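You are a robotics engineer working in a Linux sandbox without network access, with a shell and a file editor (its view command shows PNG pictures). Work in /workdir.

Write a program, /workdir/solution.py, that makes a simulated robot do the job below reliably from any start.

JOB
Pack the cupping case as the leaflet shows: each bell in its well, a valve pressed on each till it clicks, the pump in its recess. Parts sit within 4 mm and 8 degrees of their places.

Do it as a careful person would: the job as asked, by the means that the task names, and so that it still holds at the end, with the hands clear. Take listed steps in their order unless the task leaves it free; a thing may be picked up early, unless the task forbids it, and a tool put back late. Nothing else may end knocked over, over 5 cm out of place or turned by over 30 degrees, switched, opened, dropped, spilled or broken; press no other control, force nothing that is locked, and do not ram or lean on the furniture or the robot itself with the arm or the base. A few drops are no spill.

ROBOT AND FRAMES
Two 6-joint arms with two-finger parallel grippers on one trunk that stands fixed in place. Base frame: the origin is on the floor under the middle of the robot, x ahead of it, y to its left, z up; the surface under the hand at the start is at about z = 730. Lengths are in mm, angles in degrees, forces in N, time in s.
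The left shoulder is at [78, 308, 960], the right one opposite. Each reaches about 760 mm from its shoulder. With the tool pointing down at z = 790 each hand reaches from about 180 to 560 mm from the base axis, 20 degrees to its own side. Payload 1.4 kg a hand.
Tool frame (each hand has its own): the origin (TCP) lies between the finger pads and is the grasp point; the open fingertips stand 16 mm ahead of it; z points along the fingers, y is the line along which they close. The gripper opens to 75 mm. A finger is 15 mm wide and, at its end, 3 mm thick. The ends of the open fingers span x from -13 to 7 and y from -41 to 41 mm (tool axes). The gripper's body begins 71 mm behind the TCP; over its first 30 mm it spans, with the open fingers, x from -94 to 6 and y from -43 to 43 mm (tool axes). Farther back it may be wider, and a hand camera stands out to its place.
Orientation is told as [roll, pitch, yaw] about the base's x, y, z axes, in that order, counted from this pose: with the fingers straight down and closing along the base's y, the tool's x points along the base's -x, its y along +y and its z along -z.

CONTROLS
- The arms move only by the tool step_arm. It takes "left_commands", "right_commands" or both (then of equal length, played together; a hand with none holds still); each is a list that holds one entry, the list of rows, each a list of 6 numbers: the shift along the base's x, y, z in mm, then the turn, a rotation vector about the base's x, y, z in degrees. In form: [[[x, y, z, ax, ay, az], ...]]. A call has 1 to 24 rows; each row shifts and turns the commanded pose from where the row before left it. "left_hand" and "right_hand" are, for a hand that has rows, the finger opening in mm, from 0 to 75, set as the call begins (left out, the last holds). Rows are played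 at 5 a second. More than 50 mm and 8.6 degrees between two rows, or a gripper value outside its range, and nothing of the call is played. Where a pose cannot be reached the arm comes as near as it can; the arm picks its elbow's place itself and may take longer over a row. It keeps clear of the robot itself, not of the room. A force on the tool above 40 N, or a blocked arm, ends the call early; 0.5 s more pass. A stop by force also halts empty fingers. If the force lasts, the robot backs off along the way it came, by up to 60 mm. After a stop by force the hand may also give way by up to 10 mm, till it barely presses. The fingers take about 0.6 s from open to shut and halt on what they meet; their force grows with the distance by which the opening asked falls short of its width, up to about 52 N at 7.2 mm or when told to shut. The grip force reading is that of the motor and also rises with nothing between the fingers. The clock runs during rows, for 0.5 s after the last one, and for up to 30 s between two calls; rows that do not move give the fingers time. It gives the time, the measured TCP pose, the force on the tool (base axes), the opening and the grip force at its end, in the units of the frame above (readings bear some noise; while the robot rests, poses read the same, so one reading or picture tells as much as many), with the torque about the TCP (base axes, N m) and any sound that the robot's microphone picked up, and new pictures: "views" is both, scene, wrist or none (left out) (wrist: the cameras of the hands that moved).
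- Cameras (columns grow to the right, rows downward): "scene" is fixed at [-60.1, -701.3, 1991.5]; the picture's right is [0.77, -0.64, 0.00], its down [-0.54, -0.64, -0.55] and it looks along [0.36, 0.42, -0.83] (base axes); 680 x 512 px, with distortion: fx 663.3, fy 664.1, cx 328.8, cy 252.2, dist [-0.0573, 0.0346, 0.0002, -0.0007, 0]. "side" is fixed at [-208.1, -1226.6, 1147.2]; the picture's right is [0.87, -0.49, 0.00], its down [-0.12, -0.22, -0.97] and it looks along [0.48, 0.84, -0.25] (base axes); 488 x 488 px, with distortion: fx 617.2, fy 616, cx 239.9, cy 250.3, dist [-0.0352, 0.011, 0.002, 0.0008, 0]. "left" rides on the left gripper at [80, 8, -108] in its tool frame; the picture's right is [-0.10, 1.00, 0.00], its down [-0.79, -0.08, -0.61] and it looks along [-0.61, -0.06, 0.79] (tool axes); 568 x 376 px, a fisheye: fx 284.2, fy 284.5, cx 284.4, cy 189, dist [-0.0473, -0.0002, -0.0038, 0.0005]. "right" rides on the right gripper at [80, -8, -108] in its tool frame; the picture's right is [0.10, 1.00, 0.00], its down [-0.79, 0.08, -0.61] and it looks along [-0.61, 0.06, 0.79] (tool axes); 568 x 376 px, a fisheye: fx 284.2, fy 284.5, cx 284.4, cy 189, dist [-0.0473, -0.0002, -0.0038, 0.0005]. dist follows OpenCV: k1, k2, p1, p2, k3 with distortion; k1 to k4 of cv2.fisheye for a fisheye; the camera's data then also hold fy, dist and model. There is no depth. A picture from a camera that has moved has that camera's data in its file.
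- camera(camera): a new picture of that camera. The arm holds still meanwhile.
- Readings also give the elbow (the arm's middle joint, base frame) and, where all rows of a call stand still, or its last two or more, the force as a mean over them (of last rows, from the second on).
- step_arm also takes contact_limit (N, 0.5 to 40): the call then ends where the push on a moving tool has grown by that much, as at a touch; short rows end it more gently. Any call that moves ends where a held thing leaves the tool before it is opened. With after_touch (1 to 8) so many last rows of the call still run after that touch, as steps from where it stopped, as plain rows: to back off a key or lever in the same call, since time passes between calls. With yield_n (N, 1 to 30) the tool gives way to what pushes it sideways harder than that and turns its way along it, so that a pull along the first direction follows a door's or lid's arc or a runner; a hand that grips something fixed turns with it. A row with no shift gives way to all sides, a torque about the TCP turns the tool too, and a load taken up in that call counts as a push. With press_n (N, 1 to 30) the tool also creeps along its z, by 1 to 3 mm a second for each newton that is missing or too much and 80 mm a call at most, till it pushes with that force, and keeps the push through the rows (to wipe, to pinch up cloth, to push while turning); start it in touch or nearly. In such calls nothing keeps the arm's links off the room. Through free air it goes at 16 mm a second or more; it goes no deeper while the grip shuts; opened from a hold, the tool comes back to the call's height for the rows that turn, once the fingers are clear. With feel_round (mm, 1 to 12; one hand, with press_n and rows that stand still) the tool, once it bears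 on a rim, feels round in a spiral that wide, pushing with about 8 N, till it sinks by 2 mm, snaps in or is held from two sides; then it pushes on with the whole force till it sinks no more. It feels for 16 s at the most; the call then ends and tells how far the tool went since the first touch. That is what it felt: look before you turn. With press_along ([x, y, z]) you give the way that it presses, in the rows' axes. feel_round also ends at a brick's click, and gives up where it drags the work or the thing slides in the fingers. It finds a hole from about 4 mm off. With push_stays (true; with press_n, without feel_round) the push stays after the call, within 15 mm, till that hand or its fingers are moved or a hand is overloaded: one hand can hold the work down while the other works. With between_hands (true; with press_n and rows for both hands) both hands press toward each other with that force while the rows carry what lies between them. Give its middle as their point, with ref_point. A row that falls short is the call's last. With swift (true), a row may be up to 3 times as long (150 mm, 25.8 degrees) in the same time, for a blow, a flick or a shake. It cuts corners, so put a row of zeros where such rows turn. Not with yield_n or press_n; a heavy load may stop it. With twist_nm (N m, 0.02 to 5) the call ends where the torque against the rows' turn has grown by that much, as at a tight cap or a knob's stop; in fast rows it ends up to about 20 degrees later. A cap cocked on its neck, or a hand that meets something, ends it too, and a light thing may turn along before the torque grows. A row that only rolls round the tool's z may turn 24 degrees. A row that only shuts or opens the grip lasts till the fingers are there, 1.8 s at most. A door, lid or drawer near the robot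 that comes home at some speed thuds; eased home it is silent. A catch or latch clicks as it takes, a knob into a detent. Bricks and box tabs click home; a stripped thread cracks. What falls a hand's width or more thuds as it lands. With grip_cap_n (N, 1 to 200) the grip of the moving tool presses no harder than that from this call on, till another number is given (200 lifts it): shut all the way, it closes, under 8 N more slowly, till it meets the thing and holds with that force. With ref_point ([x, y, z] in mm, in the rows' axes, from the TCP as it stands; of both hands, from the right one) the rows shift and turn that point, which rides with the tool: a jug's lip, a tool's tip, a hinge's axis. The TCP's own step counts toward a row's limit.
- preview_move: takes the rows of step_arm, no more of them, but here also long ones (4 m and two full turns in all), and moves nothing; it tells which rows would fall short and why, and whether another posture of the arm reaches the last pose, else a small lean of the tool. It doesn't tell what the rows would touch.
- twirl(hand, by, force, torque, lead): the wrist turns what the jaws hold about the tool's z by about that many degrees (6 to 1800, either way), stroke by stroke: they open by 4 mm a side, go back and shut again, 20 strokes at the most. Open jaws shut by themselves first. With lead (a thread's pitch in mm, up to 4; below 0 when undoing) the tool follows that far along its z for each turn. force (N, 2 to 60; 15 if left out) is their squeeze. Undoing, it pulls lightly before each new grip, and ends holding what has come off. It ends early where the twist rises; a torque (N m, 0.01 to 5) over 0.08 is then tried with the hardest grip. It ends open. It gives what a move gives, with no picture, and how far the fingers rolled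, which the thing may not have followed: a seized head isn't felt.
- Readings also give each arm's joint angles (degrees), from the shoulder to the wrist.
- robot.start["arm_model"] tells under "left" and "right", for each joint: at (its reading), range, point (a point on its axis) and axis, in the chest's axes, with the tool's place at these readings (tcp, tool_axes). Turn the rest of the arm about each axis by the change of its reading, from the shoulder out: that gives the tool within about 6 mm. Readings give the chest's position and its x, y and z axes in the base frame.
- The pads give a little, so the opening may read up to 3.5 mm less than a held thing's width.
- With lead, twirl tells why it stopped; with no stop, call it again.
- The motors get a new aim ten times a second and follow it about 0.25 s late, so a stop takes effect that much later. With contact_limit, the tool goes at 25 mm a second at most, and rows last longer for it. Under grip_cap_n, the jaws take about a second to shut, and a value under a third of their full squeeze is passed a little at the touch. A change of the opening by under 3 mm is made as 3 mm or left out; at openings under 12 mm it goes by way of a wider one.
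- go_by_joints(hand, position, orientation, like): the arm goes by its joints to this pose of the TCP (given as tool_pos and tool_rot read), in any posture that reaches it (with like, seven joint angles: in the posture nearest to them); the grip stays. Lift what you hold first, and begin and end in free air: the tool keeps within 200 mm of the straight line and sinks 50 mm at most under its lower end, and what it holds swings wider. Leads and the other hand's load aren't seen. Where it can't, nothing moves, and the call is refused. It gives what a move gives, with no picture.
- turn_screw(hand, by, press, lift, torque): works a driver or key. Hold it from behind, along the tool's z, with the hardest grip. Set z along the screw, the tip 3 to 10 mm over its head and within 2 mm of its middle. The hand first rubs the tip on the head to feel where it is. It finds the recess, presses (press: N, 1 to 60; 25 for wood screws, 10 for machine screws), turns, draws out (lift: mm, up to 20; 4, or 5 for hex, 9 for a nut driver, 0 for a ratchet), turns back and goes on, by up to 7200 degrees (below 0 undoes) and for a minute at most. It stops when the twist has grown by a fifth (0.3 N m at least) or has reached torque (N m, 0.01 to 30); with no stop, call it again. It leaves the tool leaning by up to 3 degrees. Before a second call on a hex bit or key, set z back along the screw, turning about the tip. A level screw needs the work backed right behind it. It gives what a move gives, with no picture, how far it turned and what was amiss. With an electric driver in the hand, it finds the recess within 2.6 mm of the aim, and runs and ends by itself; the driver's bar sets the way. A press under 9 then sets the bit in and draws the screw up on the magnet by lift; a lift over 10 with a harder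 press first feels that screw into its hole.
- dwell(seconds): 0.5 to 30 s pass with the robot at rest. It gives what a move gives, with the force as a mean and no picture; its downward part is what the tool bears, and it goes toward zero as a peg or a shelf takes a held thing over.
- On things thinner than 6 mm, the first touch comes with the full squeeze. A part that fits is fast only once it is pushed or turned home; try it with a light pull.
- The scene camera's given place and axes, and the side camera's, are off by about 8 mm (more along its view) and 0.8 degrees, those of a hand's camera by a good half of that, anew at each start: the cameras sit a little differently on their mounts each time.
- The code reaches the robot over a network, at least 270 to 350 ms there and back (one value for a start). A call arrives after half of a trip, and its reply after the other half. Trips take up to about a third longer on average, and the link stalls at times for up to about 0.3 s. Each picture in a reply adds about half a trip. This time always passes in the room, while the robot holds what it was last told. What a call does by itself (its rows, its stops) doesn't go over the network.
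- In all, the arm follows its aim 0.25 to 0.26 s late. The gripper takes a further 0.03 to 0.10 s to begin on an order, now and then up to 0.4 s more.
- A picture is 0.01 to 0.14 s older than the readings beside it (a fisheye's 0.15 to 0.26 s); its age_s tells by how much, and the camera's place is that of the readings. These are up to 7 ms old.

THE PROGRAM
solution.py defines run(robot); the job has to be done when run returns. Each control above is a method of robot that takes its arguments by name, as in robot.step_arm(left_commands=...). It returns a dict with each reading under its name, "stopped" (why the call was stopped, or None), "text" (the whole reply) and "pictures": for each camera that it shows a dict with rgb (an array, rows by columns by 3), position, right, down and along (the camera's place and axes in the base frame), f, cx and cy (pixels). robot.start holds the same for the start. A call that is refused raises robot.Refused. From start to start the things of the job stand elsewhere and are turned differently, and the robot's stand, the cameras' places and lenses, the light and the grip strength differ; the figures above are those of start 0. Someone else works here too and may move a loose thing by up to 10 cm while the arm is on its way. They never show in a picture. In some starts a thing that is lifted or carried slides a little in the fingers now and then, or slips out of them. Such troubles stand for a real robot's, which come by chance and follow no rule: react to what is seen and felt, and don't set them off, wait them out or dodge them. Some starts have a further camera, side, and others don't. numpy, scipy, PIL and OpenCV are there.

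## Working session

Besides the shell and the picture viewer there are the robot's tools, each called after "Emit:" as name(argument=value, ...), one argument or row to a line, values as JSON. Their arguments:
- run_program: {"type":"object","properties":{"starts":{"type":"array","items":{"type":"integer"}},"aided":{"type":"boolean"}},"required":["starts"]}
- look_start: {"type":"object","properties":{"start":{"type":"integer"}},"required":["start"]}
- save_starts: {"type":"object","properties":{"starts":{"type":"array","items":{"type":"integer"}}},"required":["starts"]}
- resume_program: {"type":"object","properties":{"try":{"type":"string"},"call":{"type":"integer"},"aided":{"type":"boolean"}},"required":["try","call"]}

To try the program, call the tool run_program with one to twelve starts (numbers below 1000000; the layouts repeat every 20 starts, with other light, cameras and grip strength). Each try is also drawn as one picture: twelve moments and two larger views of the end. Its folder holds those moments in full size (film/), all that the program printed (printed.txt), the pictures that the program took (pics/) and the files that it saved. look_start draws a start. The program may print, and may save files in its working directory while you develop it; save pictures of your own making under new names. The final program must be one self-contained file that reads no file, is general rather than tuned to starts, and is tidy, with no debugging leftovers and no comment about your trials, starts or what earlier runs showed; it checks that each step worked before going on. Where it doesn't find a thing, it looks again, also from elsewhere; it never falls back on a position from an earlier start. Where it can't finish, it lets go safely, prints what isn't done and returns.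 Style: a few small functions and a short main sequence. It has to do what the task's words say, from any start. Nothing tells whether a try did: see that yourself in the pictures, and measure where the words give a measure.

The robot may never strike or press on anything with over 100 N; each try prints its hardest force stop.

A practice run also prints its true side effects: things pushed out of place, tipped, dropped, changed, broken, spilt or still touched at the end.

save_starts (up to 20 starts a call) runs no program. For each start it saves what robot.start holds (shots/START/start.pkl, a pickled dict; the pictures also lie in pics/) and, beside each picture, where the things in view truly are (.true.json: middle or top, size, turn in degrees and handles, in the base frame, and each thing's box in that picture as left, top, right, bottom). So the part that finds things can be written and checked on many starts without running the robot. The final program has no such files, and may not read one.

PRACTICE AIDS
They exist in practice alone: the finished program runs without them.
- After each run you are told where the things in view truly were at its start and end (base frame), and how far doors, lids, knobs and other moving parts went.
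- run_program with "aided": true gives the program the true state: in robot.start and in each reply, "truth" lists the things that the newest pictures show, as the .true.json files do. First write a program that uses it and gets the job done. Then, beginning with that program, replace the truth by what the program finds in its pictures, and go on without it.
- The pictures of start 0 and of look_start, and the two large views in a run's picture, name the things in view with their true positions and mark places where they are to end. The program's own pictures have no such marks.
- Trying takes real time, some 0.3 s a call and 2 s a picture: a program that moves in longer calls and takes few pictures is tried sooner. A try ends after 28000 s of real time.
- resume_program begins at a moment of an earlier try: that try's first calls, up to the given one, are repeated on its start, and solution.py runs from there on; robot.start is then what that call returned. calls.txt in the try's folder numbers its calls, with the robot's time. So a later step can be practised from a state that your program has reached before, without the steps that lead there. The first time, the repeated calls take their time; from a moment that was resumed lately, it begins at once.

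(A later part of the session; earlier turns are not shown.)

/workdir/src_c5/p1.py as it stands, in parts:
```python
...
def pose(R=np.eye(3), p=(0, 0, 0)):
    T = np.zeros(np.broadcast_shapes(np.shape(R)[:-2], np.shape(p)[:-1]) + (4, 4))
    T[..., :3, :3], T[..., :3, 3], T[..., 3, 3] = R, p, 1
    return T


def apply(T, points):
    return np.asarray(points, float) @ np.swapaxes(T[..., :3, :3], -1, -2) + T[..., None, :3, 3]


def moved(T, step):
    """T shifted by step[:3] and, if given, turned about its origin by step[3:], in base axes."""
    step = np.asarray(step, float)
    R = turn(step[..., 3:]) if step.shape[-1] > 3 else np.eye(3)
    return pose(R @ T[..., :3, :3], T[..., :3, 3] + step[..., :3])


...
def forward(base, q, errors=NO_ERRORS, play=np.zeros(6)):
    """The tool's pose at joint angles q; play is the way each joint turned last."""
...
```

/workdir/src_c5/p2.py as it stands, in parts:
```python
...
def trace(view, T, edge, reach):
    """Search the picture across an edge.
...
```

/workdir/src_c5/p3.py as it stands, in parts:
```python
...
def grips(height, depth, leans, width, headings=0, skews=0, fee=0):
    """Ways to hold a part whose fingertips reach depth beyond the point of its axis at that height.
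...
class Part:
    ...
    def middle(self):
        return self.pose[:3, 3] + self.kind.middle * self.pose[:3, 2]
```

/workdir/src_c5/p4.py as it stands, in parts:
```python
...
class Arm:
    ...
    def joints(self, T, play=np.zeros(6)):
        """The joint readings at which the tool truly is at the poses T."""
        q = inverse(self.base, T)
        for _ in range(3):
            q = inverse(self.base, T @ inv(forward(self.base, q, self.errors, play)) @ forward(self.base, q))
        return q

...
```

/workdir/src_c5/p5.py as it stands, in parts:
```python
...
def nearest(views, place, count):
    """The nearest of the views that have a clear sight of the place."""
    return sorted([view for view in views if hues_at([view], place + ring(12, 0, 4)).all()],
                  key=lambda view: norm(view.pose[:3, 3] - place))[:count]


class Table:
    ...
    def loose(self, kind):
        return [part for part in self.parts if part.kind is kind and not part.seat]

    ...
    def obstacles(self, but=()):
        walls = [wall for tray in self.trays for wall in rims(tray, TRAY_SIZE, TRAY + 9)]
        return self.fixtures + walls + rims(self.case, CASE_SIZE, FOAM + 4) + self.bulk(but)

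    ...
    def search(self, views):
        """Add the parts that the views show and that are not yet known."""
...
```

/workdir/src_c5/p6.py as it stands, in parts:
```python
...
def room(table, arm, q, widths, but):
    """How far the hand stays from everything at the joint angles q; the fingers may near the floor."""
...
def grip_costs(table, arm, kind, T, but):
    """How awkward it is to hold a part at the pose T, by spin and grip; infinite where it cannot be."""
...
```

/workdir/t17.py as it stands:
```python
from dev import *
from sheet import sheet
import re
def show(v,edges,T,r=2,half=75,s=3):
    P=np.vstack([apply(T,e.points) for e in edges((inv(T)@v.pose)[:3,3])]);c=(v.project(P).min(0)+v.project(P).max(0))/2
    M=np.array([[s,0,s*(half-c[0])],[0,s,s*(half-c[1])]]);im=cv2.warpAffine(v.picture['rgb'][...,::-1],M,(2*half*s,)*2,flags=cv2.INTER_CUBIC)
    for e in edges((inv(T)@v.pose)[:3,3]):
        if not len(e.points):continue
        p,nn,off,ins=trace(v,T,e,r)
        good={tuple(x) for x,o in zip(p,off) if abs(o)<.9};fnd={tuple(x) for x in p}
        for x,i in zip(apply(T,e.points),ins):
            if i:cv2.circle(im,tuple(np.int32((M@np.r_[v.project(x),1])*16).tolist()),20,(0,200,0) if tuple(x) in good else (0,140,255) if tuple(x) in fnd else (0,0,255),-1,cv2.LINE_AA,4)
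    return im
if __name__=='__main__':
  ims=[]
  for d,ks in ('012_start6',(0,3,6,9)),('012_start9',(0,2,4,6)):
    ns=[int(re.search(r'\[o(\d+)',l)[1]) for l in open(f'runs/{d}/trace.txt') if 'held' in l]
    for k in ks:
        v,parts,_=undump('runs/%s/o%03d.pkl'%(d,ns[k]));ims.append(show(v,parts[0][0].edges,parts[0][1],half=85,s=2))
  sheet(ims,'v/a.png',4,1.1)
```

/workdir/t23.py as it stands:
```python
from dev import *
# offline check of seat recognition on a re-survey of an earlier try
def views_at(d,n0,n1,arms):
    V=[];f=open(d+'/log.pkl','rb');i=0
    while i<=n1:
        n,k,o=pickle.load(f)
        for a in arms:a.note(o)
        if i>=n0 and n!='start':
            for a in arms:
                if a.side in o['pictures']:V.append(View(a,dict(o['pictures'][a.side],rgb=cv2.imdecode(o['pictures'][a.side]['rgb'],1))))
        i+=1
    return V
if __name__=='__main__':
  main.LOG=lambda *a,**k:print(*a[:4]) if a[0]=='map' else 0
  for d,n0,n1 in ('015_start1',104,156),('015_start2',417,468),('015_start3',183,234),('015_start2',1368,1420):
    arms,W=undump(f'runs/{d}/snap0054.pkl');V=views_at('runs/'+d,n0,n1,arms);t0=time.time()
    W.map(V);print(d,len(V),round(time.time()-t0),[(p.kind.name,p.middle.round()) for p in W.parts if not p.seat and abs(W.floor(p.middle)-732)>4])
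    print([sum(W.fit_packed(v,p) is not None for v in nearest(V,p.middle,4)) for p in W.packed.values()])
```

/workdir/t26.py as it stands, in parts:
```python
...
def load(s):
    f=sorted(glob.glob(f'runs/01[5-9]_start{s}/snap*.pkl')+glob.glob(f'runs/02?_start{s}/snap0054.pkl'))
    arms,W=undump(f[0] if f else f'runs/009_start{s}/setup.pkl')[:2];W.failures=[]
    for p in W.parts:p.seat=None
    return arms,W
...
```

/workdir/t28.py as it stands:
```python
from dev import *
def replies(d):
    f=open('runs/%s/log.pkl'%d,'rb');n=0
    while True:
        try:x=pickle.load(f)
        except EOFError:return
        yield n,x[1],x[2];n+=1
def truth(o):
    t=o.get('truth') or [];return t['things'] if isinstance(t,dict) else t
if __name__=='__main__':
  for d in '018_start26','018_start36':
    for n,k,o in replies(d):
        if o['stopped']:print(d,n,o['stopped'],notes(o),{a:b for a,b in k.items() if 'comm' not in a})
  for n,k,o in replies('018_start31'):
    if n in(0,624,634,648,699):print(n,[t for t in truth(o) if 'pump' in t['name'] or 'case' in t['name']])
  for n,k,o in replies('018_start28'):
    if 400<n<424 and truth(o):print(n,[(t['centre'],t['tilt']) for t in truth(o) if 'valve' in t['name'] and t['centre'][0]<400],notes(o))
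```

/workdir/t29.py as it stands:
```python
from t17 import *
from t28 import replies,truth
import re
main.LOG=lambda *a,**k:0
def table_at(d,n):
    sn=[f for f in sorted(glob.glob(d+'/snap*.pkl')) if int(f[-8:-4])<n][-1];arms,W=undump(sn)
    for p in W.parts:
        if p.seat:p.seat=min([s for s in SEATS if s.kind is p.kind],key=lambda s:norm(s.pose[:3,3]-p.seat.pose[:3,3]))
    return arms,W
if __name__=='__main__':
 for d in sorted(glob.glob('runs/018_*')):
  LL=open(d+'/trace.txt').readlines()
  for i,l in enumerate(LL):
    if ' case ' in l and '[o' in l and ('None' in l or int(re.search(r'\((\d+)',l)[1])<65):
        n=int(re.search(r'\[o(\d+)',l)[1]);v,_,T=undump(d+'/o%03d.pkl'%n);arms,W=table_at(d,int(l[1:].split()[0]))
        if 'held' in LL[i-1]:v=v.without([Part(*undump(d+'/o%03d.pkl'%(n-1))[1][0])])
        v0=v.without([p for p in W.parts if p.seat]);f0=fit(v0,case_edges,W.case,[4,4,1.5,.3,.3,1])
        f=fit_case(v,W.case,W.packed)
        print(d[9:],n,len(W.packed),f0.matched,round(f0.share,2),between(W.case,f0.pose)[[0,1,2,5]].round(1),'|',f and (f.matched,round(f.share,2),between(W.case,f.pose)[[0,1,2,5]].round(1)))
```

View /workdir/v/a.png

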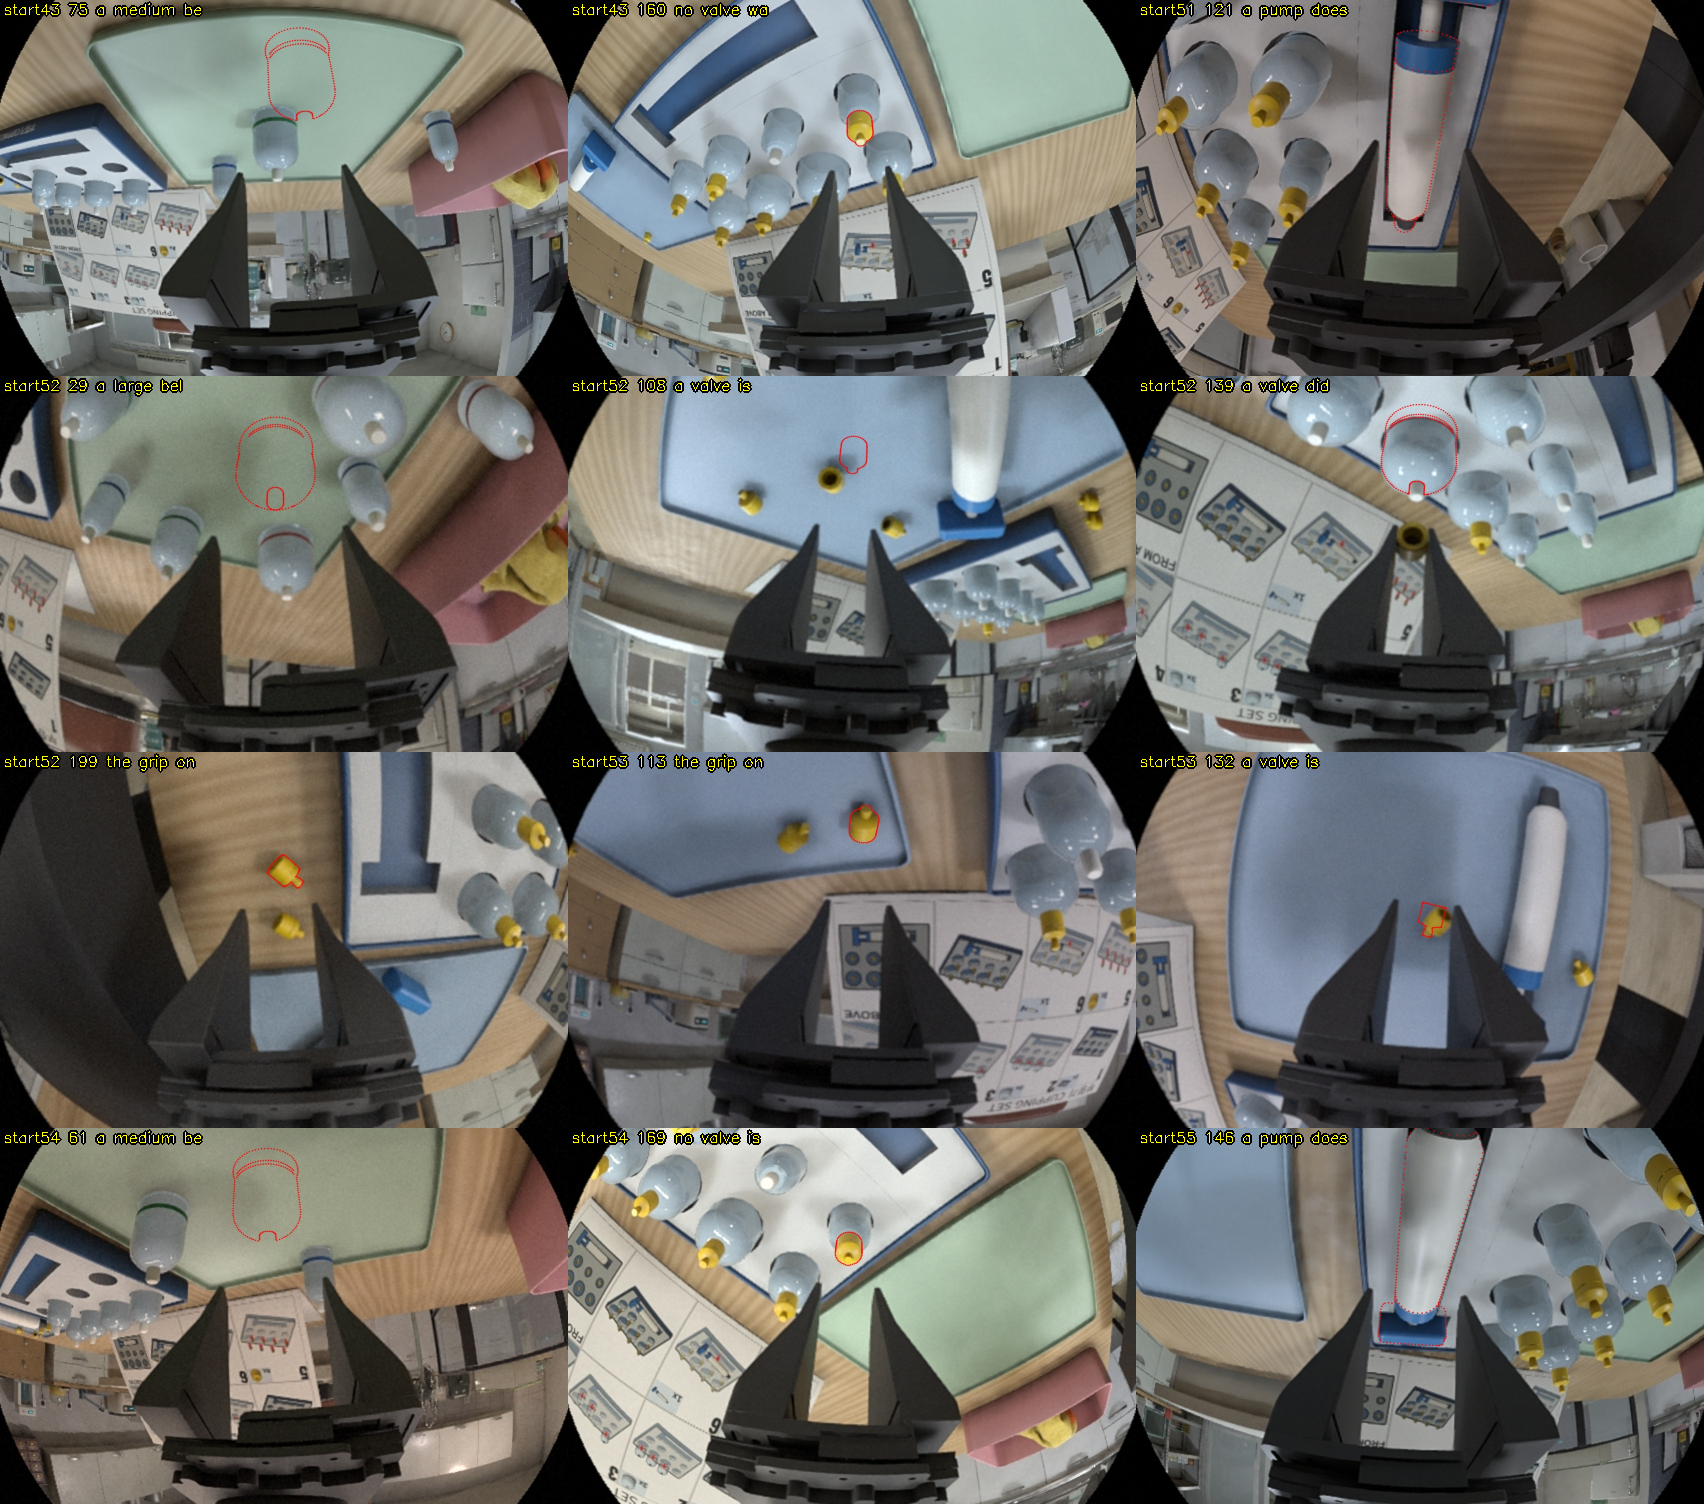

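```bash
cd /workdir && cat > t35.py <<'E'
from t29 import *
from t23 import views_at
d='runs/020_start54';arms,W=table_at(d,900)
p=W.loose(VALVE)[0];print(p.middle,p.pose[:3,2]);print([ (t[:2,3].round(),np.degrees(np.arctan2(t[1,0],t[0,0])).round()) for t in W.trays])
print([(q.kind.name,q.middle.round(),q.pose[:3,2].round(2)) for q in W.parts if not q.seat])
for n,k,o in replies(d[5:]):
    if n in(0,54,300,500,762,812):print(n,[(t['centre'],t.get('tilt'),t.get('yaw')) for t in truth(o) if 'valve' in t['name'] and t['centre'][0]<240 ],[(t['name'],t['centre']) for t in truth(o) if 'tray' in t['name']])
a=arms[1];kind=VALVE
tools = p.pose @ kind.spins[:, None] @ kind.grips['pose']
tilt, roll = np.degrees([np.arccos(np.clip(-tools[..., 2, 2], -1, 1)), np.arcsin(abs(tools[..., 2, 1]) * .999)])
us=(tilt<54)&(roll<25);print(us.sum())
for w in set(kind.grips['width']):
    ch=us&(kind.grips['width']==w);q,high=a.joints(moved(tools[ch], [[0 * Z], [LIFT]]))
    m=np.min([q - JOINT_LOW, JOINT_HIGH - q, high - JOINT_LOW + 2, JOINT_HIGH - high], (0, 2))
    fr=room(W,a,q,[w,w+SLOP],[p])
    for i in np.argsort(-np.minimum(m,fr))[:6]:print(w,m[i].round(1),fr[i].round(1),q[i].round(),high[i].round(),tilt[ch][i].round(),roll[ch][i].round())
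V=views_at(d,713,762,arms);v=nearest(V,p.middle,3)
cv2.imwrite('v/a.png',np.hstack([x.picture['rgb'][...,::-1] for x in v]))
E
python3 t35.py
```

```text
[ 189.47 -330.71  742.5 ] [ 0.93 -0.37 -0.  ]
[(array([335., 207.]), np.float64(180.0)), (array([ 335., -403.]), np.float64(180.0))]
[('pump', array([ 318., -318.,  749.]), array([-1.  , -0.04, -0.  ])), ('valve', array([ 189., -331.,  742.]), array([ 0.93, -0.37, -0.  ]))]
0 [([205.0, -334.0, 742.0], 90, -26.0), ([229.0, -201.0, 738.0], 90, 179.0), ([225.0, -139.0, 738.0], 90, 66.0)] []
54 [([205.0, -334.0, 742.0], 90, -26.0), ([229.0, -201.0, 738.0], 90, 179.0), ([225.0, -139.0, 738.0], 90, 66.0)] []
300 [([205.0, -334.0, 742.0], 90, -26.0), ([229.0, -201.0, 738.0], 90, 179.0), ([225.0, -139.0, 738.0], 90, 66.0)] []
500 [([206.0, -333.0, 743.0], 90, 62.0), ([229.0, -201.0, 738.0], 90, 179.0)] []
762 [([207.0, -333.0, 743.0], 90, 62.0)] []
812 [([207.0, -333.0, 743.0], 90, 62.0)] []
400
17.0 32.7 -3.2 [-25.  24.  52. -63.   8.   5.] [-25.  11.  49. -47.   8.   5.] 18.0 10.0
17.0 32.7 -4.0 [-17.  24.  52. -63.   1.  -5.] [-17.  11.  49. -47.   1.  -5.] 15.0 0.0
17.0 34.1 -6.3 [-10.  25.  51. -62.  -7. -15.] [-10.  12.  48. -46.  -7. -15.] 18.0 10.0
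17.0 32.3 -6.6 [-17.  24.  53. -65.   1.  -5.] [-17.  11.  50. -48.   1.  -5.] 15.0 0.0
17.0 32.4 -7.0 [-24.  25.  53. -64.   8.   4.] [-24.  12.  50. -48.   8.   4.] 18.0 10.0
17.0 34.0 -8.1 [-23.  39.  38. -48.   7.   5.] [-23.  27.  37. -36.   7.   5.] 31.0 10.0
22.5 35.9 -5.4 [-34.  31.  49. -59.   6. -34.] [-34.  17.  47. -44.   6. -34.] 24.0 7.0
22.5 29.4 -6.6 [  1.  23.  56. -67.  -6.  21.] [  1.   9.  52. -50.  -6.  21.] 15.0 0.0
22.5 33.2 -7.1 [-39.  45.  37. -47.  11. -28.] [-39.  32.  38. -35.  11. -28.] 38.0 7.0
22.5 38.8 -8.6 [ -1.  32.  46. -57.  -4.  25.] [ -1.  19.  44. -42.  -4.  25.] 24.0 7.0
22.5 33.8 -8.6 [  7.  29.  51. -63. -13.  12.] [  7.  15.  49. -47. -13.  12.] 23.0 7.0
22.5 26.3 -9.5 [ -7.  19.  59. -69.   1.  30.] [ -7.   4.  55. -51.   1.  30.] 11.0 7.0
23.0 35.5 -8.5 [ 29.  42.  48. -59. -24.  31.] [ 29.  27.  49. -45. -24.  31.] 40.0 0.0
23.0 28.8 -8.7 [ 26.  32.  56. -67. -20.  38.] [ 25.  16.  55. -50. -20.  38.] 30.0 0.0
23.0 21.8 -12.9 [ 20.  22.  63. -74. -15.  46.] [ 20.   5.  60. -54. -15.  46.] 20.0 0.0
23.0 15.9 -17.3 [ 13.  13.  69. -79.  -9.  54.] [ 13.  -5.  64. -56.  -9.  54.] 10.0 0.0
23.0 11.4 -21.8 [  3.   5.  74. -81.  -0.  64.] [  3. -14.  67. -56.  -1.  64.] 0.0 0.0
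23.0 -16.0 -21.9 [  14.   19.   63.  -59.  -32. -134.] [  14.    3.   59.  -39.  -32. -134.] 40.0 0.0
```

View /workdir/v/a.png

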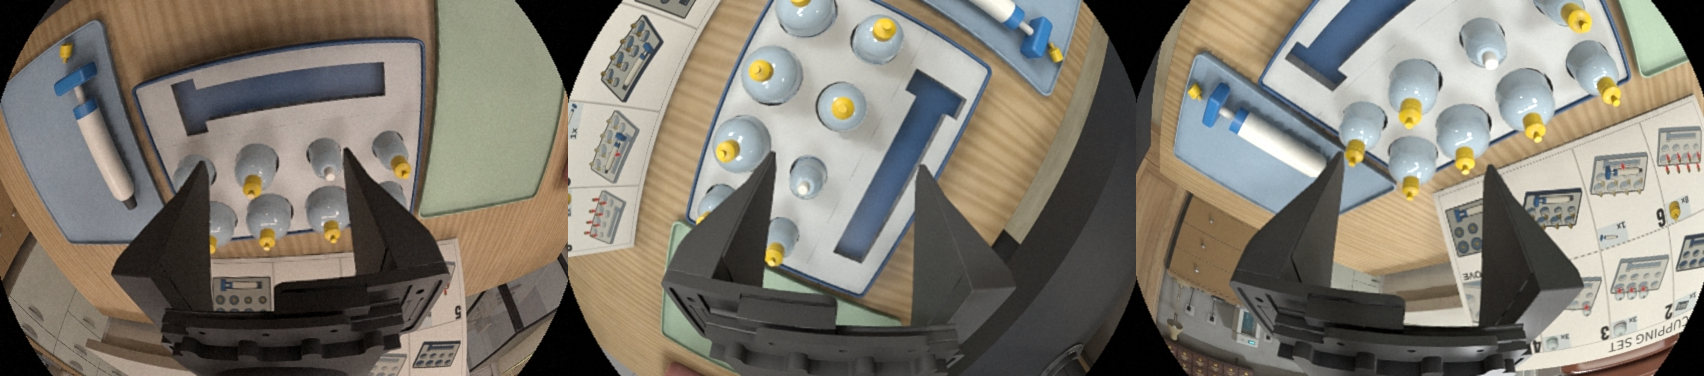

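```bash
cd /workdir && cat > t36.py <<'E'
from t29 import *
d='runs/020_start54';arms,W=table_at(d,900)
p=W.loose(VALVE)[0];pu=W.loose(PUMP)[0]
a=arms[1];kind=VALVE
tools = p.pose @ kind.spins[:, None] @ kind.grips['pose']
tilt, roll = np.degrees([np.arccos(np.clip(-tools[..., 2, 2], -1, 1)), np.arcsin(abs(tools[..., 2, 1]) * .999)])
us=(tilt<54)&(roll<25)
for w in sorted(set(kind.grips['width'])):
    ch=us&(kind.grips['width']==w);q,high=a.joints(moved(tools[ch], [[0 * Z], [LIFT]]))
    m=np.min([q - JOINT_LOW, JOINT_HIGH - q, high - JOINT_LOW + 2, JOINT_HIGH - high], (0, 2))
    true, read = forward(a.base, q, a.errors), forward(a.base, q)
    fingers, hand = apply(true, np.vstack([*map(finger_points, [w,w+SLOP])])), apply(true, HAND)
    walls=W.obstacles(W.parts);pump=[b._replace(pose=pu.pose@b.pose) for b in PUMP.blocks]
    C=np.array([gap(fingers,walls).min(1),gap(fingers,pump).min(1),gap(fingers,OWN_BODY).min(1),8*gap(fingers,W.floors).min(1),gap(hand,OWN_BODY).min(1)-3,gap(apply(read,HAND),OWN_BODY).min(1)]).T
    for key in np.minimum(m,C.min(1)),np.minimum(m,np.delete(C,1,1).min(1)):
        for i in np.argsort(-key)[:3]:print(w,m[i].round(1),C[i].round(1),q[i].round(),tilt[ch][i].round(),roll[ch][i].round())
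        print()
print(grip_costs(W,a,VALVE,p.pose,[p,pu]).min())
E
python3 t36.py; python3 - <<'E'
import json
j=json.load(open('/workdir/start0/pics/000_scene.json'));print(j.keys())
E
```

```text
17.0 32.7 [ 6.5 -2.8 13.4 30.5 -2.7 -3.2] [-25.  24.  52. -63.   8.   5.] 18.0 10.0
17.0 32.7 [ 6.5 -4.  15.8 53.2 -2.9  1.3] [-17.  24.  52. -63.   1.  -5.] 15.0 0.0
17.0 34.1 [ 7.6 -6.3 18.1 30.5  0.5  0.2] [-10.  25.  51. -62.  -7. -15.] 18.0 10.0

17.0 33.0 [  8.8 -13.   20.   19.4  17.   20. ] [-13.  40.  37. -47.  -5. -14.] 31.0 10.0
17.0 34.1 [ 7.3 -9.5 20.  41.9 15.6 16.4] [-18.  39.  38. -49.   1.  -4.] 30.0 0.0
17.0 34.0 [ 6.9 -8.1 20.  19.4  7.1  6.6] [-23.  39.  38. -48.   7.   5.] 31.0 10.0

22.5 35.9 [-0.7 -0.  -0.9 -0.9 -5.4  3. ] [-34.  31.  49. -59.   6. -34.] 24.0 7.0
22.5 29.4 [ 4.  -6.6 13.2 22.3  1.4 -2.2] [  1.  23.  56. -67.  -6.  21.] 15.0 0.0
22.5 33.2 [-1.   1.3  3.8 -7.1  0.3  6.4] [-39.  45.  37. -47.  11. -28.] 38.0 7.0

22.5 37.9 [  3.6 -11.6  20.   14.2  11.5  12.3] [  4.  37.  42. -53. -10.  16.] 30.0 0.0
22.5 38.8 [ 3.6 -8.6 19.  -0.9  7.7  6.4] [ -1.  32.  46. -57.  -4.  25.] 24.0 7.0
22.5 33.8 [ 3.8 -8.6 16.3 -0.5  2.5 -2.1] [  7.  29.  51. -63. -13.  12.] 23.0 7.0

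23.0 35.5 [-0.3 -8.5 -0.2  4.6 -4.7  2.9] [ 29.  42.  48. -59. -24.  31.] 40.0 0.0
23.0 28.8 [-0.2 -8.7 -3.4  7.2 -8.6  0.5] [ 26.  32.  56. -67. -20.  38.] 30.0 0.0
23.0 21.8 [ -0.1  -8.7  -6.9  11.7 -12.9  -2.1] [ 20.  22.  63. -74. -15.  46.] 20.0 0.0

23.0 35.5 [-0.3 -8.5 -0.2  4.6 -4.7  2.9] [ 29.  42.  48. -59. -24.  31.] 40.0 0.0
23.0 28.8 [-0.2 -8.7 -3.4  7.2 -8.6  0.5] [ 26.  32.  56. -67. -20.  38.] 30.0 0.0
23.0 21.8 [ -0.1  -8.7  -6.9  11.7 -12.9  -2.1] [ 20.  22.  63. -74. -15.  46.] 20.0 0.0

1.3179591283746173
dict_keys(['position', 'right', 'down', 'along', 'f', 'cx', 'cy', 'fy', 'dist', 'model', 'age_s'])
```

View /workdir/runs/020_start54/film.png

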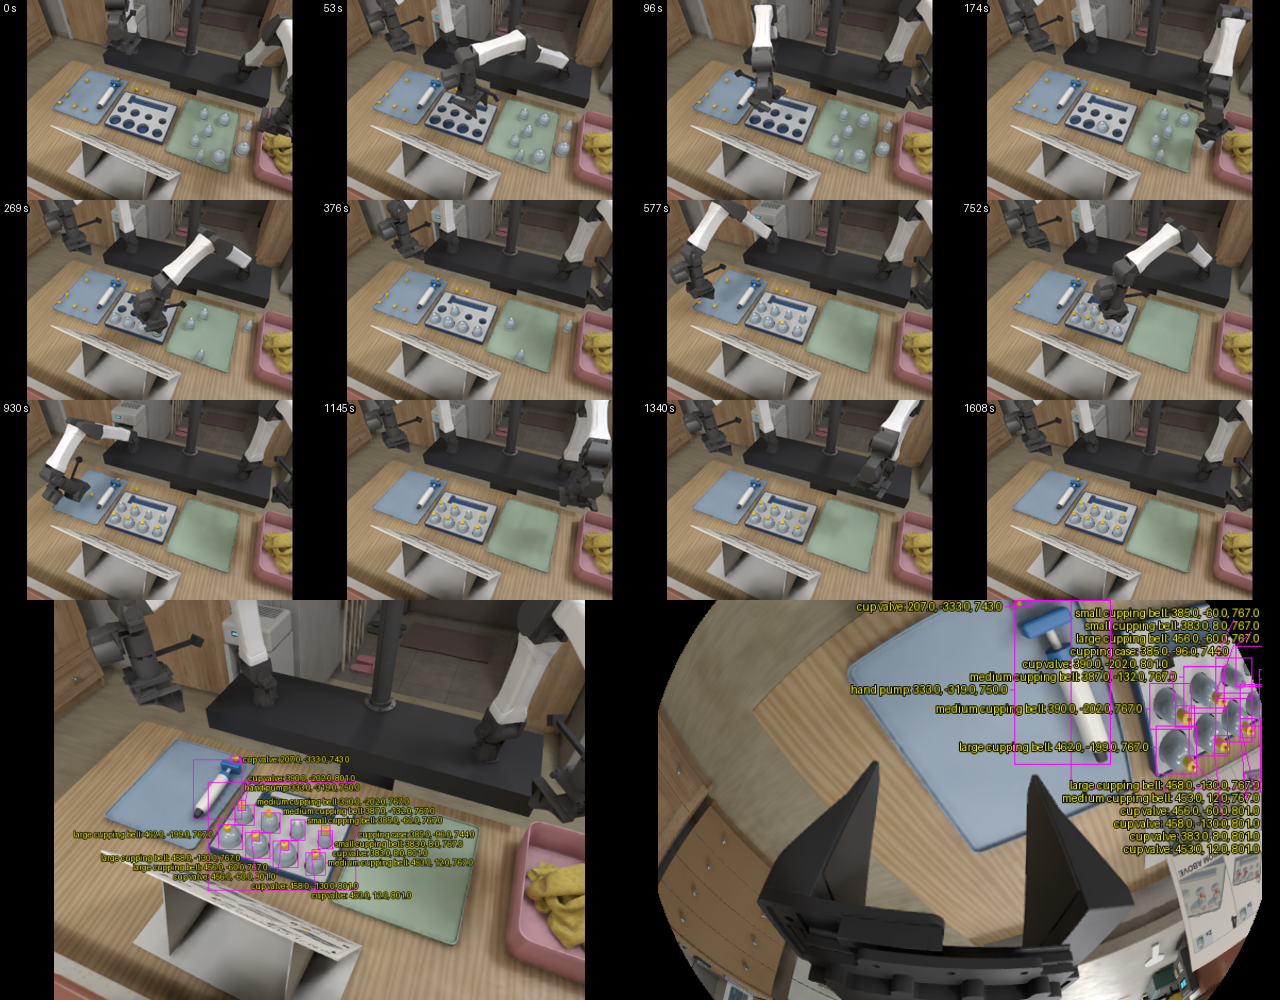

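```bash
cd /workdir && cat > t37.py <<'E'
from t29 import *
import collections
S=collections.defaultdict(list);H=collections.defaultdict(list)
for d in sorted(glob.glob('runs/018_*')+glob.glob('runs/020_*')):
    k=None
    for l in open(d+'/trace.txt'):
        m=re.search(r' pick (.*?) (left|right) .*?\] (\d+) ([\d.]+) ',l)
        if m:k=m[1].split()[-1];S[k].append(float(m[4]))
        m=re.search(r' held (\d+) ([\d.]+) ',l)
        if m:H[k].append((float(m[2]),int(m[1]),d[9:],l.split()[0]))
for k in S:print(k,len(S[k]),sorted(S[k])[:26]);print('   held',len(H[k]),np.median([h[0] for h in H[k]]),sorted(H[k])[:22])
E
python3 t37.py; awk '{n=substr($1,2)+0} n>=330&&n<=520' runs/020_start52/trace.txt | grep -v '  packed\|sits' | cut -c1-150
```

```text
bell 174 [0.0, 0.0, 0.0, 0.0, 0.02, 0.03, 0.03, 0.05, 0.5, 0.52, 0.55, 0.57, 0.57, 0.59, 0.59, 0.61, 0.61, 0.61, 0.62, 0.62, 0.62, 0.62, 0.64, 0.64, 0.65, 0.65]
   held 174 0.6 [(0.2, 35, 'start26', '#170'), (0.2, 36, 'start26', '#158'), (0.2, 36, 'start26', '#181'), (0.22, 38, 'start26', '#146'), (0.23, 40, 'start26', '#134'), (0.23, 41, 'start26', '#112'), (0.23, 41, 'start26', '#122'), (0.37, 50, 'start57', '#231'), (0.38, 56, 'start22', '#188'), (0.38, 64, 'start55', '#65'), (0.39, 47, 'start28', '#260'), (0.39, 56, 'start47', '#202'), (0.4, 69, 'start25', '#122'), (0.4, 73, 'start22', '#111'), (0.41, 59, 'start29', '#231'), (0.42, 48, 'start52', '#289'), (0.43, 59, 'start52', '#216'), (0.44, 76, 'start25', '#111'), (0.45, 52, 'start22', '#256'), (0.45, 75, 'start57', '#165'), (0.46, 61, 'start31', '#134'), (0.47, 57, 'start22', '#278')]
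valve 371 [0.0, 0.04, 0.33, 0.33, 0.35, 0.36, 0.37, 0.59, 0.59, 0.61, 0.61, 0.62, 0.63, 0.68, 0.7, 0.72, 0.72, 0.73, 0.73, 0.73, 0.73, 0.74, 0.77, 0.78, 0.78, 0.79]
   held 426 0.94 [(0.32, 18, 'start52', '#420'), (0.34, 14, 'start52', '#537'), (0.4, 16, 'start52', '#559'), (0.4, 16, 'start52', '#594'), (0.41, 17, 'start52', '#525'), (0.42, 17, 'start52', '#582'), (0.45, 18, 'start52', '#571'), (0.47, 19, 'start52', '#548'), (0.51, 18, 'start55', '#421'), (0.53, 27, 'start40', '#416'), (0.56, 19, 'start25', '#540'), (0.6, 21, 'start54', '#454'), (0.61, 25, 'start52', '#515'), (0.62, 25, 'start28', '#684'), (0.62, 25, 'start47', '#645'), (0.63, 26, 'start28', '#673'), (0.63, 33, 'start25', '#584'), (0.64, 29, 'start51', '#290'), (0.65, 22, 'start36', '#403'), (0.65, 28, 'start30', '#370'), (0.65, 33, 'start25', '#257'), (0.66, 23, 'start43', '#646')]
pump 33 [0.61, 0.8, 0.83, 0.86, 0.87, 0.89, 0.89, 0.89, 0.89, 0.9, 0.9, 0.9, 0.9, 0.9, 0.9, 0.9, 0.9, 0.9, 0.91, 0.91, 0.91, 0.91, 0.91, 0.91, 0.92, 0.92]
   held 34 0.665 [(0.42, 59, 'start30', '#815'), (0.43, 45, 'start52', '#1220'), (0.48, 50, 'start51', '#721'), (0.49, 71, 'start28', '#1160'), (0.5, 51, 'start55', '#619'), (0.57, 81, 'start36', '#895'), (0.63, 96, 'start31', '#634'), (0.64, 83, 'start36', '#819'), (0.64, 84, 'start53', '#805'), (0.64, 84, 'start53', '#814'), (0.65, 88, 'start28', '#855'), (0.65, 88, 'start28', '#932'), (0.65, 89, 'start47', '#746'), (0.65, 90, 'start28', '#1085'), (0.66, 87, 'start57', '#683'), (0.66, 90, 'start28', '#1008'), (0.66, 92, 'start30', '#661'), (0.67, 90, 'start29', '#952'), (0.68, 86, 'start51', '#643'), (0.68, 97, 'start40', '#686'), (0.69, 87, 'start25', '#631'), (0.69, 94, 'start26', '#843')]
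#332   case (57, 0.92) [-0.2 -0.1  1.3  0.  -0.1 -0.2] [o104]
#332 SNAP 
#332 plan 17.0 0.0 17.01 
#334 pick valve right 17 False [ 426.3 -114.2  742.4] 68 0.99 [ 0.5  3.1 -0.1  2.8] [o106]
#336       low [-0.7 -0.6 16.7] 0 F[-1.0, -0.9, 2.3] 
#337       low [-0.8 -0.8  8.1] 0 F[0.1, 0.0, 1.7] 
#338       low [0.4 0.  1.9] 1.86 F[-1.2, -0.3, 2.8] 
#339       low [1.2 0.4 1.8] 3.72 F[-1.4, -0.8, 2.6] 
#340       low [2.8 1.3 1.5] 5.44 F[-0.7, -1.4, 4.0] 
#341       low [2.9 1.2 1.5] 7.4 F[-0.9, 0.1, 4.1] 
#342       low [3.  1.7 1.3] 9.26 F[1.9, 0.1, 3.2] 
#343   shut 15.8 [ 3.5  2.2  1.2  0.9 -1.6  0.1] F[-1.4, -0.2, 4.4] 
#346   held 19 0.79 [0.9 0.9 0. ] slid 21 0.81 [-1.3  4.9 -0. ] F[-2.0, 0.5, 0.7] 
#348       low [ 1.1 -0.3 11.9] 0 F[0.0, 0.4, 0.3] 
#349       low [ 1.1 -0.2  4.3] 0.39 F[-0.6, 0.4, 0.8] 
#350       low [ 0.2 -0.4  0.3] 0.69 F[-0.5, 0.7, 0.6] 
#350   down [-0.3 -0.   1. ] 0.26 F[-0.5, 0.7, 0.6] 
#352 plan 17.0 0.0 6.07 
#354 pick valve right 6 True [ 332.4 -219.9  743. ] 0 0.0 [0. 0. 0. 0.] [o108]
#357 MISHAP a valve is not where it was 
#407 map [372.7  97.3] 9 [0, 0, 0, 0, 0] 
#407 SNAP 
#407 plan 17.0 0.0 17.19 
#409 pick valve right 17 False [ 362.  -217.9  742.6] 50 0.61 [ -6.5   0.8  -0.1 -26.8] [o109]
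#409 plan 17.0 0.0 16.95 
#411 pick valve right 17 False [ 358.9 -219.4  742.5] 51 0.62 [-0.9  0.3 -0.2 -2.1] [o110]
#413       low [-0.3 -0.5 20.2] 0.22 F[-0.9, 0.0, 0.4] 
#414       low [-1.1 -0.9 11.3] 0 F[-1.9, -0.8, 1.4] 
#415       low [-0.6  0.   3.5] 0.25 F[-3.0, -0.9, 1.1] 
#416       low [0.3 0.1 0.6] 0.86 F[-3.2, -0.6, 0.1] 
#417   shut 16.0 [ 0.5  0.4  0.5  0.   0.2 -0.4] F[-1.4, -1.3, 1.0] 
#420   held 18 0.32 [ 0.8  0.6 -0. ] slid 38 0.88 [-0.7 -2.6 26.5] F[2.3, 0.6, -1.7] 
#422       low [-0.5 -0.5 15.1] 0 F[0.9, 0.0, 2.4] 
#423       low [ 0.1 -0.2  7.2] 0.1 F[-0.4, -0.8, 1.9] 
#424       low [ 1.  -0.   1.3] 1.42 F[-0.2, 0.3, 5.8] 
#425       low [ 2.2 -0.2  1.4] 3.46 F[-1.0, 0.1, 0.5] 
#426       low [ 3.5 -0.2  0.9] 5.01 F[-1.3, 0.1, 7.2] 
#426   down [0.6 0.  0.8] 1.18 F[-1.3, 0.1, 7.2] 
#428 plan 17.0 0.0 6.01 
#430 pick valve right 6 True [ 364.8 -300.3  743. ] 25 0.33 [10.3  0.9  0.3 -0.9] [o112]
#433 MISHAP a valve is not where it was 
#483 map [372.   96.4] 9 [0, 0, 0, 0, 0] 
#483 SNAP 
#483 plan 17.0 0.0 18.15 
#485 pick valve right 18 False [ 425.7 -261.2  742.6] 66 0.94 [1.6 3.7 0.2 0.4] [o113]
#487       low [-0.7  0.8 18.5] 0 F[0.9, -0.4, 2.0] 
#488       low [-0.8  0.6  9.2] 0 F[0.3, -0.5, 2.2] 
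#489       low [-0.3  0.5  1.8] 0.62 F[-2.7, -0.4, 2.1] 
#490       low [0.  0.5 1.5] 2.29 F[-3.6, 0.9, 4.0] 
#491       low [0.3 0.3 1.2] 4.06 F[-4.4, -0.4, 8.0] 
#492       low [1.4 1.4 1.2] 6.02 F[-2.7, 0.0, 5.8] 
#493       low [1.6 1.8 1.2] 7.99 F[-1.2, -0.2, 6.1] 
#494       low [6.1 0.  0.8] 9.65 F[-2.6, 1.0, 4.9] 
#495   shut 16.0 [ 5.4  1.6  0.8  1.3 -1.9  1. ] F[-2.3, -0.3, 4.5] 
#498   held 20 0.77 [0.8 1.3 0. ] slid 25 1.0 [-1.8  4.2 -4.5] F[-2.4, -1.1, -0.2] 
#500       low [ 0.  -0.7 13.5] 0 F[-3.6, -1.8, 2.6] 
#501       low [-1.3 -0.6  4.5] 0 F[-1.8, -0.9, 1.2] 
#502       low [-0.4 -0.3  0.8] 0.84 F[-1.8, -1.4, 0.5] 
#502   down [-0.2 -0.1  1. ] 0.89 F[-1.8, -1.4, 0.5] 
#504 plan 17.0 0.0 6.39 
#506 pick valve right 6 True [ 331.5 -229.2  743. ] 28 0.37 [ 9.4  4.7  0.4 -0.3] [o115]
#508       low [ 0.6 -0.2 20.9] 0 F[1.0, -1.6, 1.7] 
#509       low [-0.3 -0.3 12.7] 0 F[-3.4, 1.1, 3.6] 
#510       low [-0.7  0.1  5.3] 0.66 F[-0.5, -0.4, 0.2] 
#511       low [-0.3  0.1  0.5] 1.12 F[-0.5, -0.6, 3.6] 
#512   shut 16.0 [ 0.9  0.3  0.5  0.1 -1.   0.2] F[0.1, -1.6, 4.0] 
#515   held 25 0.61 [-1.8 -1.5 -0.1] slid 24 0.67 [ -6.9   4.9 -13.9] F[-1.2, -2.6, -0.3] 
#515   case (71, 0.96) [-0.5  0.2  0.4 -0.1 -0.1  0.2] [o117]
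#517       low [ 1.1  0.9 18. ] 0 F[-0.2, -0.2, 0.5] 
#518       low [-0.2 -0.4 13.7] 0 F[0.6, 0.2, 0.3] 
#519       low [-0.2  0.7 10.1] 0.39 F[3.3, 3.4, 0.3] 
#520       low [1.2 1.7 8.5] 2.75 F[0.7, 0.1, 1.8] 
```

```bash
cd /workdir && cat > t38.py <<'E'
from t29 import *
d,n0,n1=sys.argv[1],int(sys.argv[2]),int(sys.argv[3]);last=[]
for n,k,o in replies(d):
    if n0<=n<=n1 and truth(o):
        now=[(t['centre'],t.get('tilt'),t.get('yaw')) for t in truth(o) if sys.argv[4] in t['name'] and t['centre'][2]!=801]
        new=[x for x in now if x not in last];last+=new
        if new:print(n,new)
E
python3 t38.py 020_start52 330 520 valve; echo; python3 t38.py 020_start53 390 640 valve;  awk '{n=substr($1,2)+0} n>=393&&n<=407||n>=545&&n<=633' runs/020_start53/trace.txt | grep -v '  packed\|sits' | cut -c1-150
```

```text
330 [([392.0, -134.0, 743.0], 90, 176.0), ([433.0, -111.0, 743.0], 90, 135.0), ([432.0, -260.0, 743.0], 90, 141.0), ([232.0, 11.0, 738.0], 90, -48.0), ([230.0, -33.0, 738.0], 90, -39.0)]
338 [([393.0, -134.0, 743.0], 90, 176.0), ([434.0, -111.0, 743.0], 90, 135.0)]
339 [([432.0, -260.0, 743.0], 90, 140.0)]
340 [([433.0, -259.0, 743.0], 90, 140.0)]
341 [([434.0, -110.0, 743.0], 90, 135.0)]
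343 [([435.0, -111.0, 742.0], 90, 135.0)]
344 [([424.0, -116.0, 788.0], 88, 116.0), ([433.0, -259.0, 743.0], 90, 141.0)]
345 [([339.0, -215.0, 817.0], 13, 19.0)]
346 [([340.0, -215.0, 817.0], 13, 19.0)]
347 [([343.0, -217.0, 774.0], 14, 19.0)]
348 [([342.0, -217.0, 765.0], 14, 19.0)]
349 [([342.0, -217.0, 757.0], 14, 19.0)]
350 [([341.0, -218.0, 754.0], 14, 19.0)]
351 [([372.0, -213.0, 742.0], 121, 152.0)]
352 [([372.0, -213.0, 742.0], 121, 151.0)]
418 [([371.0, -214.0, 797.0], 121, 151.0)]
419 [([380.0, -293.0, 807.0], 46, 64.0)]
421 [([378.0, -296.0, 770.0], 45, 64.0)]
422 [([375.0, -297.0, 762.0], 45, 64.0)]
423 [([375.0, -297.0, 754.0], 45, 64.0)]
424 [([376.0, -297.0, 748.0], 45, 63.0)]
425 [([394.0, -134.0, 743.0], 90, 176.0), ([378.0, -296.0, 748.0], 44, 63.0), ([434.0, -259.0, 743.0], 90, 141.0)]
426 [([379.0, -296.0, 748.0], 44, 63.0), ([435.0, -259.0, 743.0], 90, 141.0)]
427 [([386.0, -295.0, 743.0], 90, 112.0)]
491 [([387.0, -295.0, 743.0], 90, 112.0)]
492 [([396.0, -133.0, 743.0], 90, 176.0), ([388.0, -294.0, 743.0], 90, 112.0), ([436.0, -258.0, 743.0], 90, 141.0)]
494 [([396.0, -133.0, 743.0], 90, 177.0)]
495 [([438.0, -259.0, 742.0], 90, -143.0)]
496 [([427.0, -260.0, 789.0], 88, 10.0)]
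497 [([343.0, -229.0, 815.0], 13, 30.0)]
498 [([344.0, -229.0, 815.0], 13, 30.0)]
499 [([342.0, -228.0, 777.0], 13, 30.0)]
500 [([341.0, -228.0, 768.0], 13, 30.0)]
501 [([340.0, -228.0, 759.0], 13, 30.0)]
502 [([341.0, -228.0, 755.0], 13, 31.0)]
503 [([357.0, -218.0, 743.0], 90, 121.0)]
512 [([354.0, -218.0, 743.0], 90, -39.0)]
513 [([351.0, -219.0, 798.0], 91, -48.0)]
514 [([458.0, 67.0, 862.0], 90, -45.0)]
516 [([456.0, 67.0, 822.0], 90, -55.0)]
517 [([457.0, 68.0, 817.0], 90, -53.0)]
518 [([455.0, 66.0, 812.0], 90, -55.0)]
519 [([455.0, 67.0, 809.0], 90, -54.0)]
520 [([457.0, 68.0, 808.0], 90, -46.0)]

390 [([557.0, -138.0, 743.0], 90, -150.0), ([555.0, -92.0, 743.0], 90, -110.0), ([307.0, -161.0, 743.0], 90, -136.0)]
396 [([492.0, -105.0, 743.0], 90, -29.0)]
464 [([491.0, -104.0, 742.0], 90, -29.0)]
465 [([488.0, -105.0, 794.0], 89, -31.0)]
466 [([335.0, 3.0, 809.0], 15, -37.0)]
468 [([336.0, 5.0, 766.0], 16, -37.0)]
469 [([335.0, 5.0, 758.0], 16, -36.0)]
470 [([334.0, 5.0, 750.0], 16, -36.0)]
471 [([333.0, 4.0, 746.0], 16, -36.0)]
472 [([328.0, 10.0, 741.0], 0, -53.0)]
482 [([327.0, 10.0, 742.0], 0, -53.0)]
483 [([324.0, 13.0, 795.0], 1, -53.0)]
484 [([517.0, 85.0, 864.0], 0, -30.0)]
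486 [([515.0, 87.0, 827.0], 0, -30.0)]
487 [([513.0, 89.0, 822.0], 1, -30.0)]
488 [([514.0, 89.0, 819.0], 0, -30.0)]
489 [([514.0, 89.0, 816.0], 1, -30.0)]
490 [([515.0, 89.0, 811.0], 0, -30.0)]
491 [([515.0, 89.0, 808.0], 0, -30.0)]
492 [([515.0, 89.0, 804.0], 0, -30.0)]
493 [([515.0, 89.0, 802.0], 0, -30.0)]
495 [([516.0, 89.0, 802.0], 0, -30.0)]
497 [([516.0, 89.0, 800.0], 0, -30.0)]
510 [([559.0, -138.0, 743.0], 90, -149.0)]
511 [([556.0, -140.0, 793.0], 90, -149.0)]
512 [([335.0, 194.0, 813.0], 22, -135.0)]
514 [([330.0, 194.0, 763.0], 22, -135.0)]
515 [([329.0, 192.0, 754.0], 22, -135.0)]
516 [([329.0, 192.0, 744.0], 22, -135.0)]
517 [([325.0, 186.0, 741.0], 0, -134.0)]
527 [([325.0, 185.0, 742.0], 0, -134.0)]
528 [([324.0, 187.0, 796.0], 0, -134.0)]
529 [([524.0, 21.0, 866.0], 0, -137.0)]
530 [([524.0, 20.0, 866.0], 0, -137.0)]
531 [([526.0, 16.0, 827.0], 1, -137.0)]
532 [([522.0, 18.0, 821.0], 0, -137.0)]
533 [([522.0, 18.0, 818.0], 0, -137.0)]
534 [([523.0, 17.0, 816.0], 0, -137.0)]
535 [([521.0, 18.0, 811.0], 0, -137.0)]
536 [([522.0, 18.0, 808.0], 0, -137.0)]
537 [([521.0, 18.0, 803.0], 0, -137.0)]
538 [([522.0, 18.0, 802.0], 0, -138.0)]
539 [([522.0, 18.0, 802.0], 1, -138.0)]
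542 [([523.0, 17.0, 800.0], 0, -138.0)]
#395 pick valve right 22 False [ 562.4 -100.7  742.5] 68 0.94 [ 1.8 -2.8 -1.3  1. ] [o113]
#397       low [ 0.3  1.5 21.5] 0 F[2.7, 2.1, -0.1] 
#398       low [ 0.1  1.  14.3] 0.75 F[-0.4, 1.1, 1.4] 
#399       low [-0.9  0.3  5.7] 0.19 F[-7.1, -3.6, 1.4] 
#400       low [-0.5  0.5  0.4] 0.61 F[-2.1, -1.9, 1.8] 
#401   shut 0.0 [ 1.4  0.6  0.5  0.4 -1.  -0.1] F[-1.7, -1.8, 1.6] 
#406 MISHAP the grip on a valve failed 
#546   case (38, 0.9) [0.1 1.3 0.2 0.  0.  0.2] [o128]
#546 SNAP 
#546 plan 17.0 0.0 19.58 
#549 pick valve right 20 False [ 454.9 -385.9  738.3] 75 0.94 [ 0.2 -0.  -1.2 -2.6] [o130]
#551       low [ 1.2  0.1 20.7] 0 F[6.3, -1.5, -0.9] 
#552       low [-0.1 -0.6 13.6] 0.92 F[-6.1, 1.5, 2.4] 
#553       low [0.8 0.4 5.5] 0.85 F[-1.6, 0.3, 2.4] 
#554       low [-0.  -0.  -0.4] 0.41 F[5.1, -0.6, -0.5] 
#555   shut 16.1 [-0.7  0.4 -1.1  0.1 -0.4  0.6] F[-0.6, 0.3, 1.1] 
#558   held 37 1.0 [-1.8  1.   0.1] slid 37 1.0 [-2.   1.4 -0.1] F[0.9, -0.2, -0.2] 
#560       low [-0.4  0.4 15.1] 0 F[-3.5, -2.0, 1.5] 
#561       low [0.9 0.2 7. ] 0 F[4.0, 2.0, 0.3] 
#562       low [-0.3 -0.2 -0.2] 0 F[0.7, 1.0, 1.4] 
#562   down [0. 1. 0.] -0.21 F[0.7, 1.0, 1.4] 
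#564 plan 17.0 0.0 12.99 
#566 pick valve right 13 False [ 449.7 -200.2  742.5] 26 0.33 [-6.5  2.6 -0.1 -8.2] [o132]
#569 MISHAP a valve is not where it was 
#619 map [520.5 113.8] 14 [0, 0, 0, 0, 0] 
#619 SNAP 
#619 plan 17.0 0.0 20.07 
#621 pick valve right 20 False [ 440.3 -193.4  742.5] 29 0.36 [-0.5  0.2  0.  -6.6] [o133]
#623       low [ 1.7  0.7 20. ] 0.57 F[1.8, 1.0, 1.1] 
#624       low [ 0.3 -0.4 11.7] 0.22 F[-6.5, -1.8, 2.2] 
#625       low [ 0.5 -0.2  4. ] 0.55 F[4.0, 1.6, 0.3] 
#626       low [-0.4  0.1 -0.5] 0.1 F[0.5, 0.7, 0.4] 
#627   shut 19.2 [-0.5 -0.5 -1.   0.  -0.3  0.8] F[1.1, -0.1, 1.0] 
#632 MISHAP the grip on a valve failed 
```

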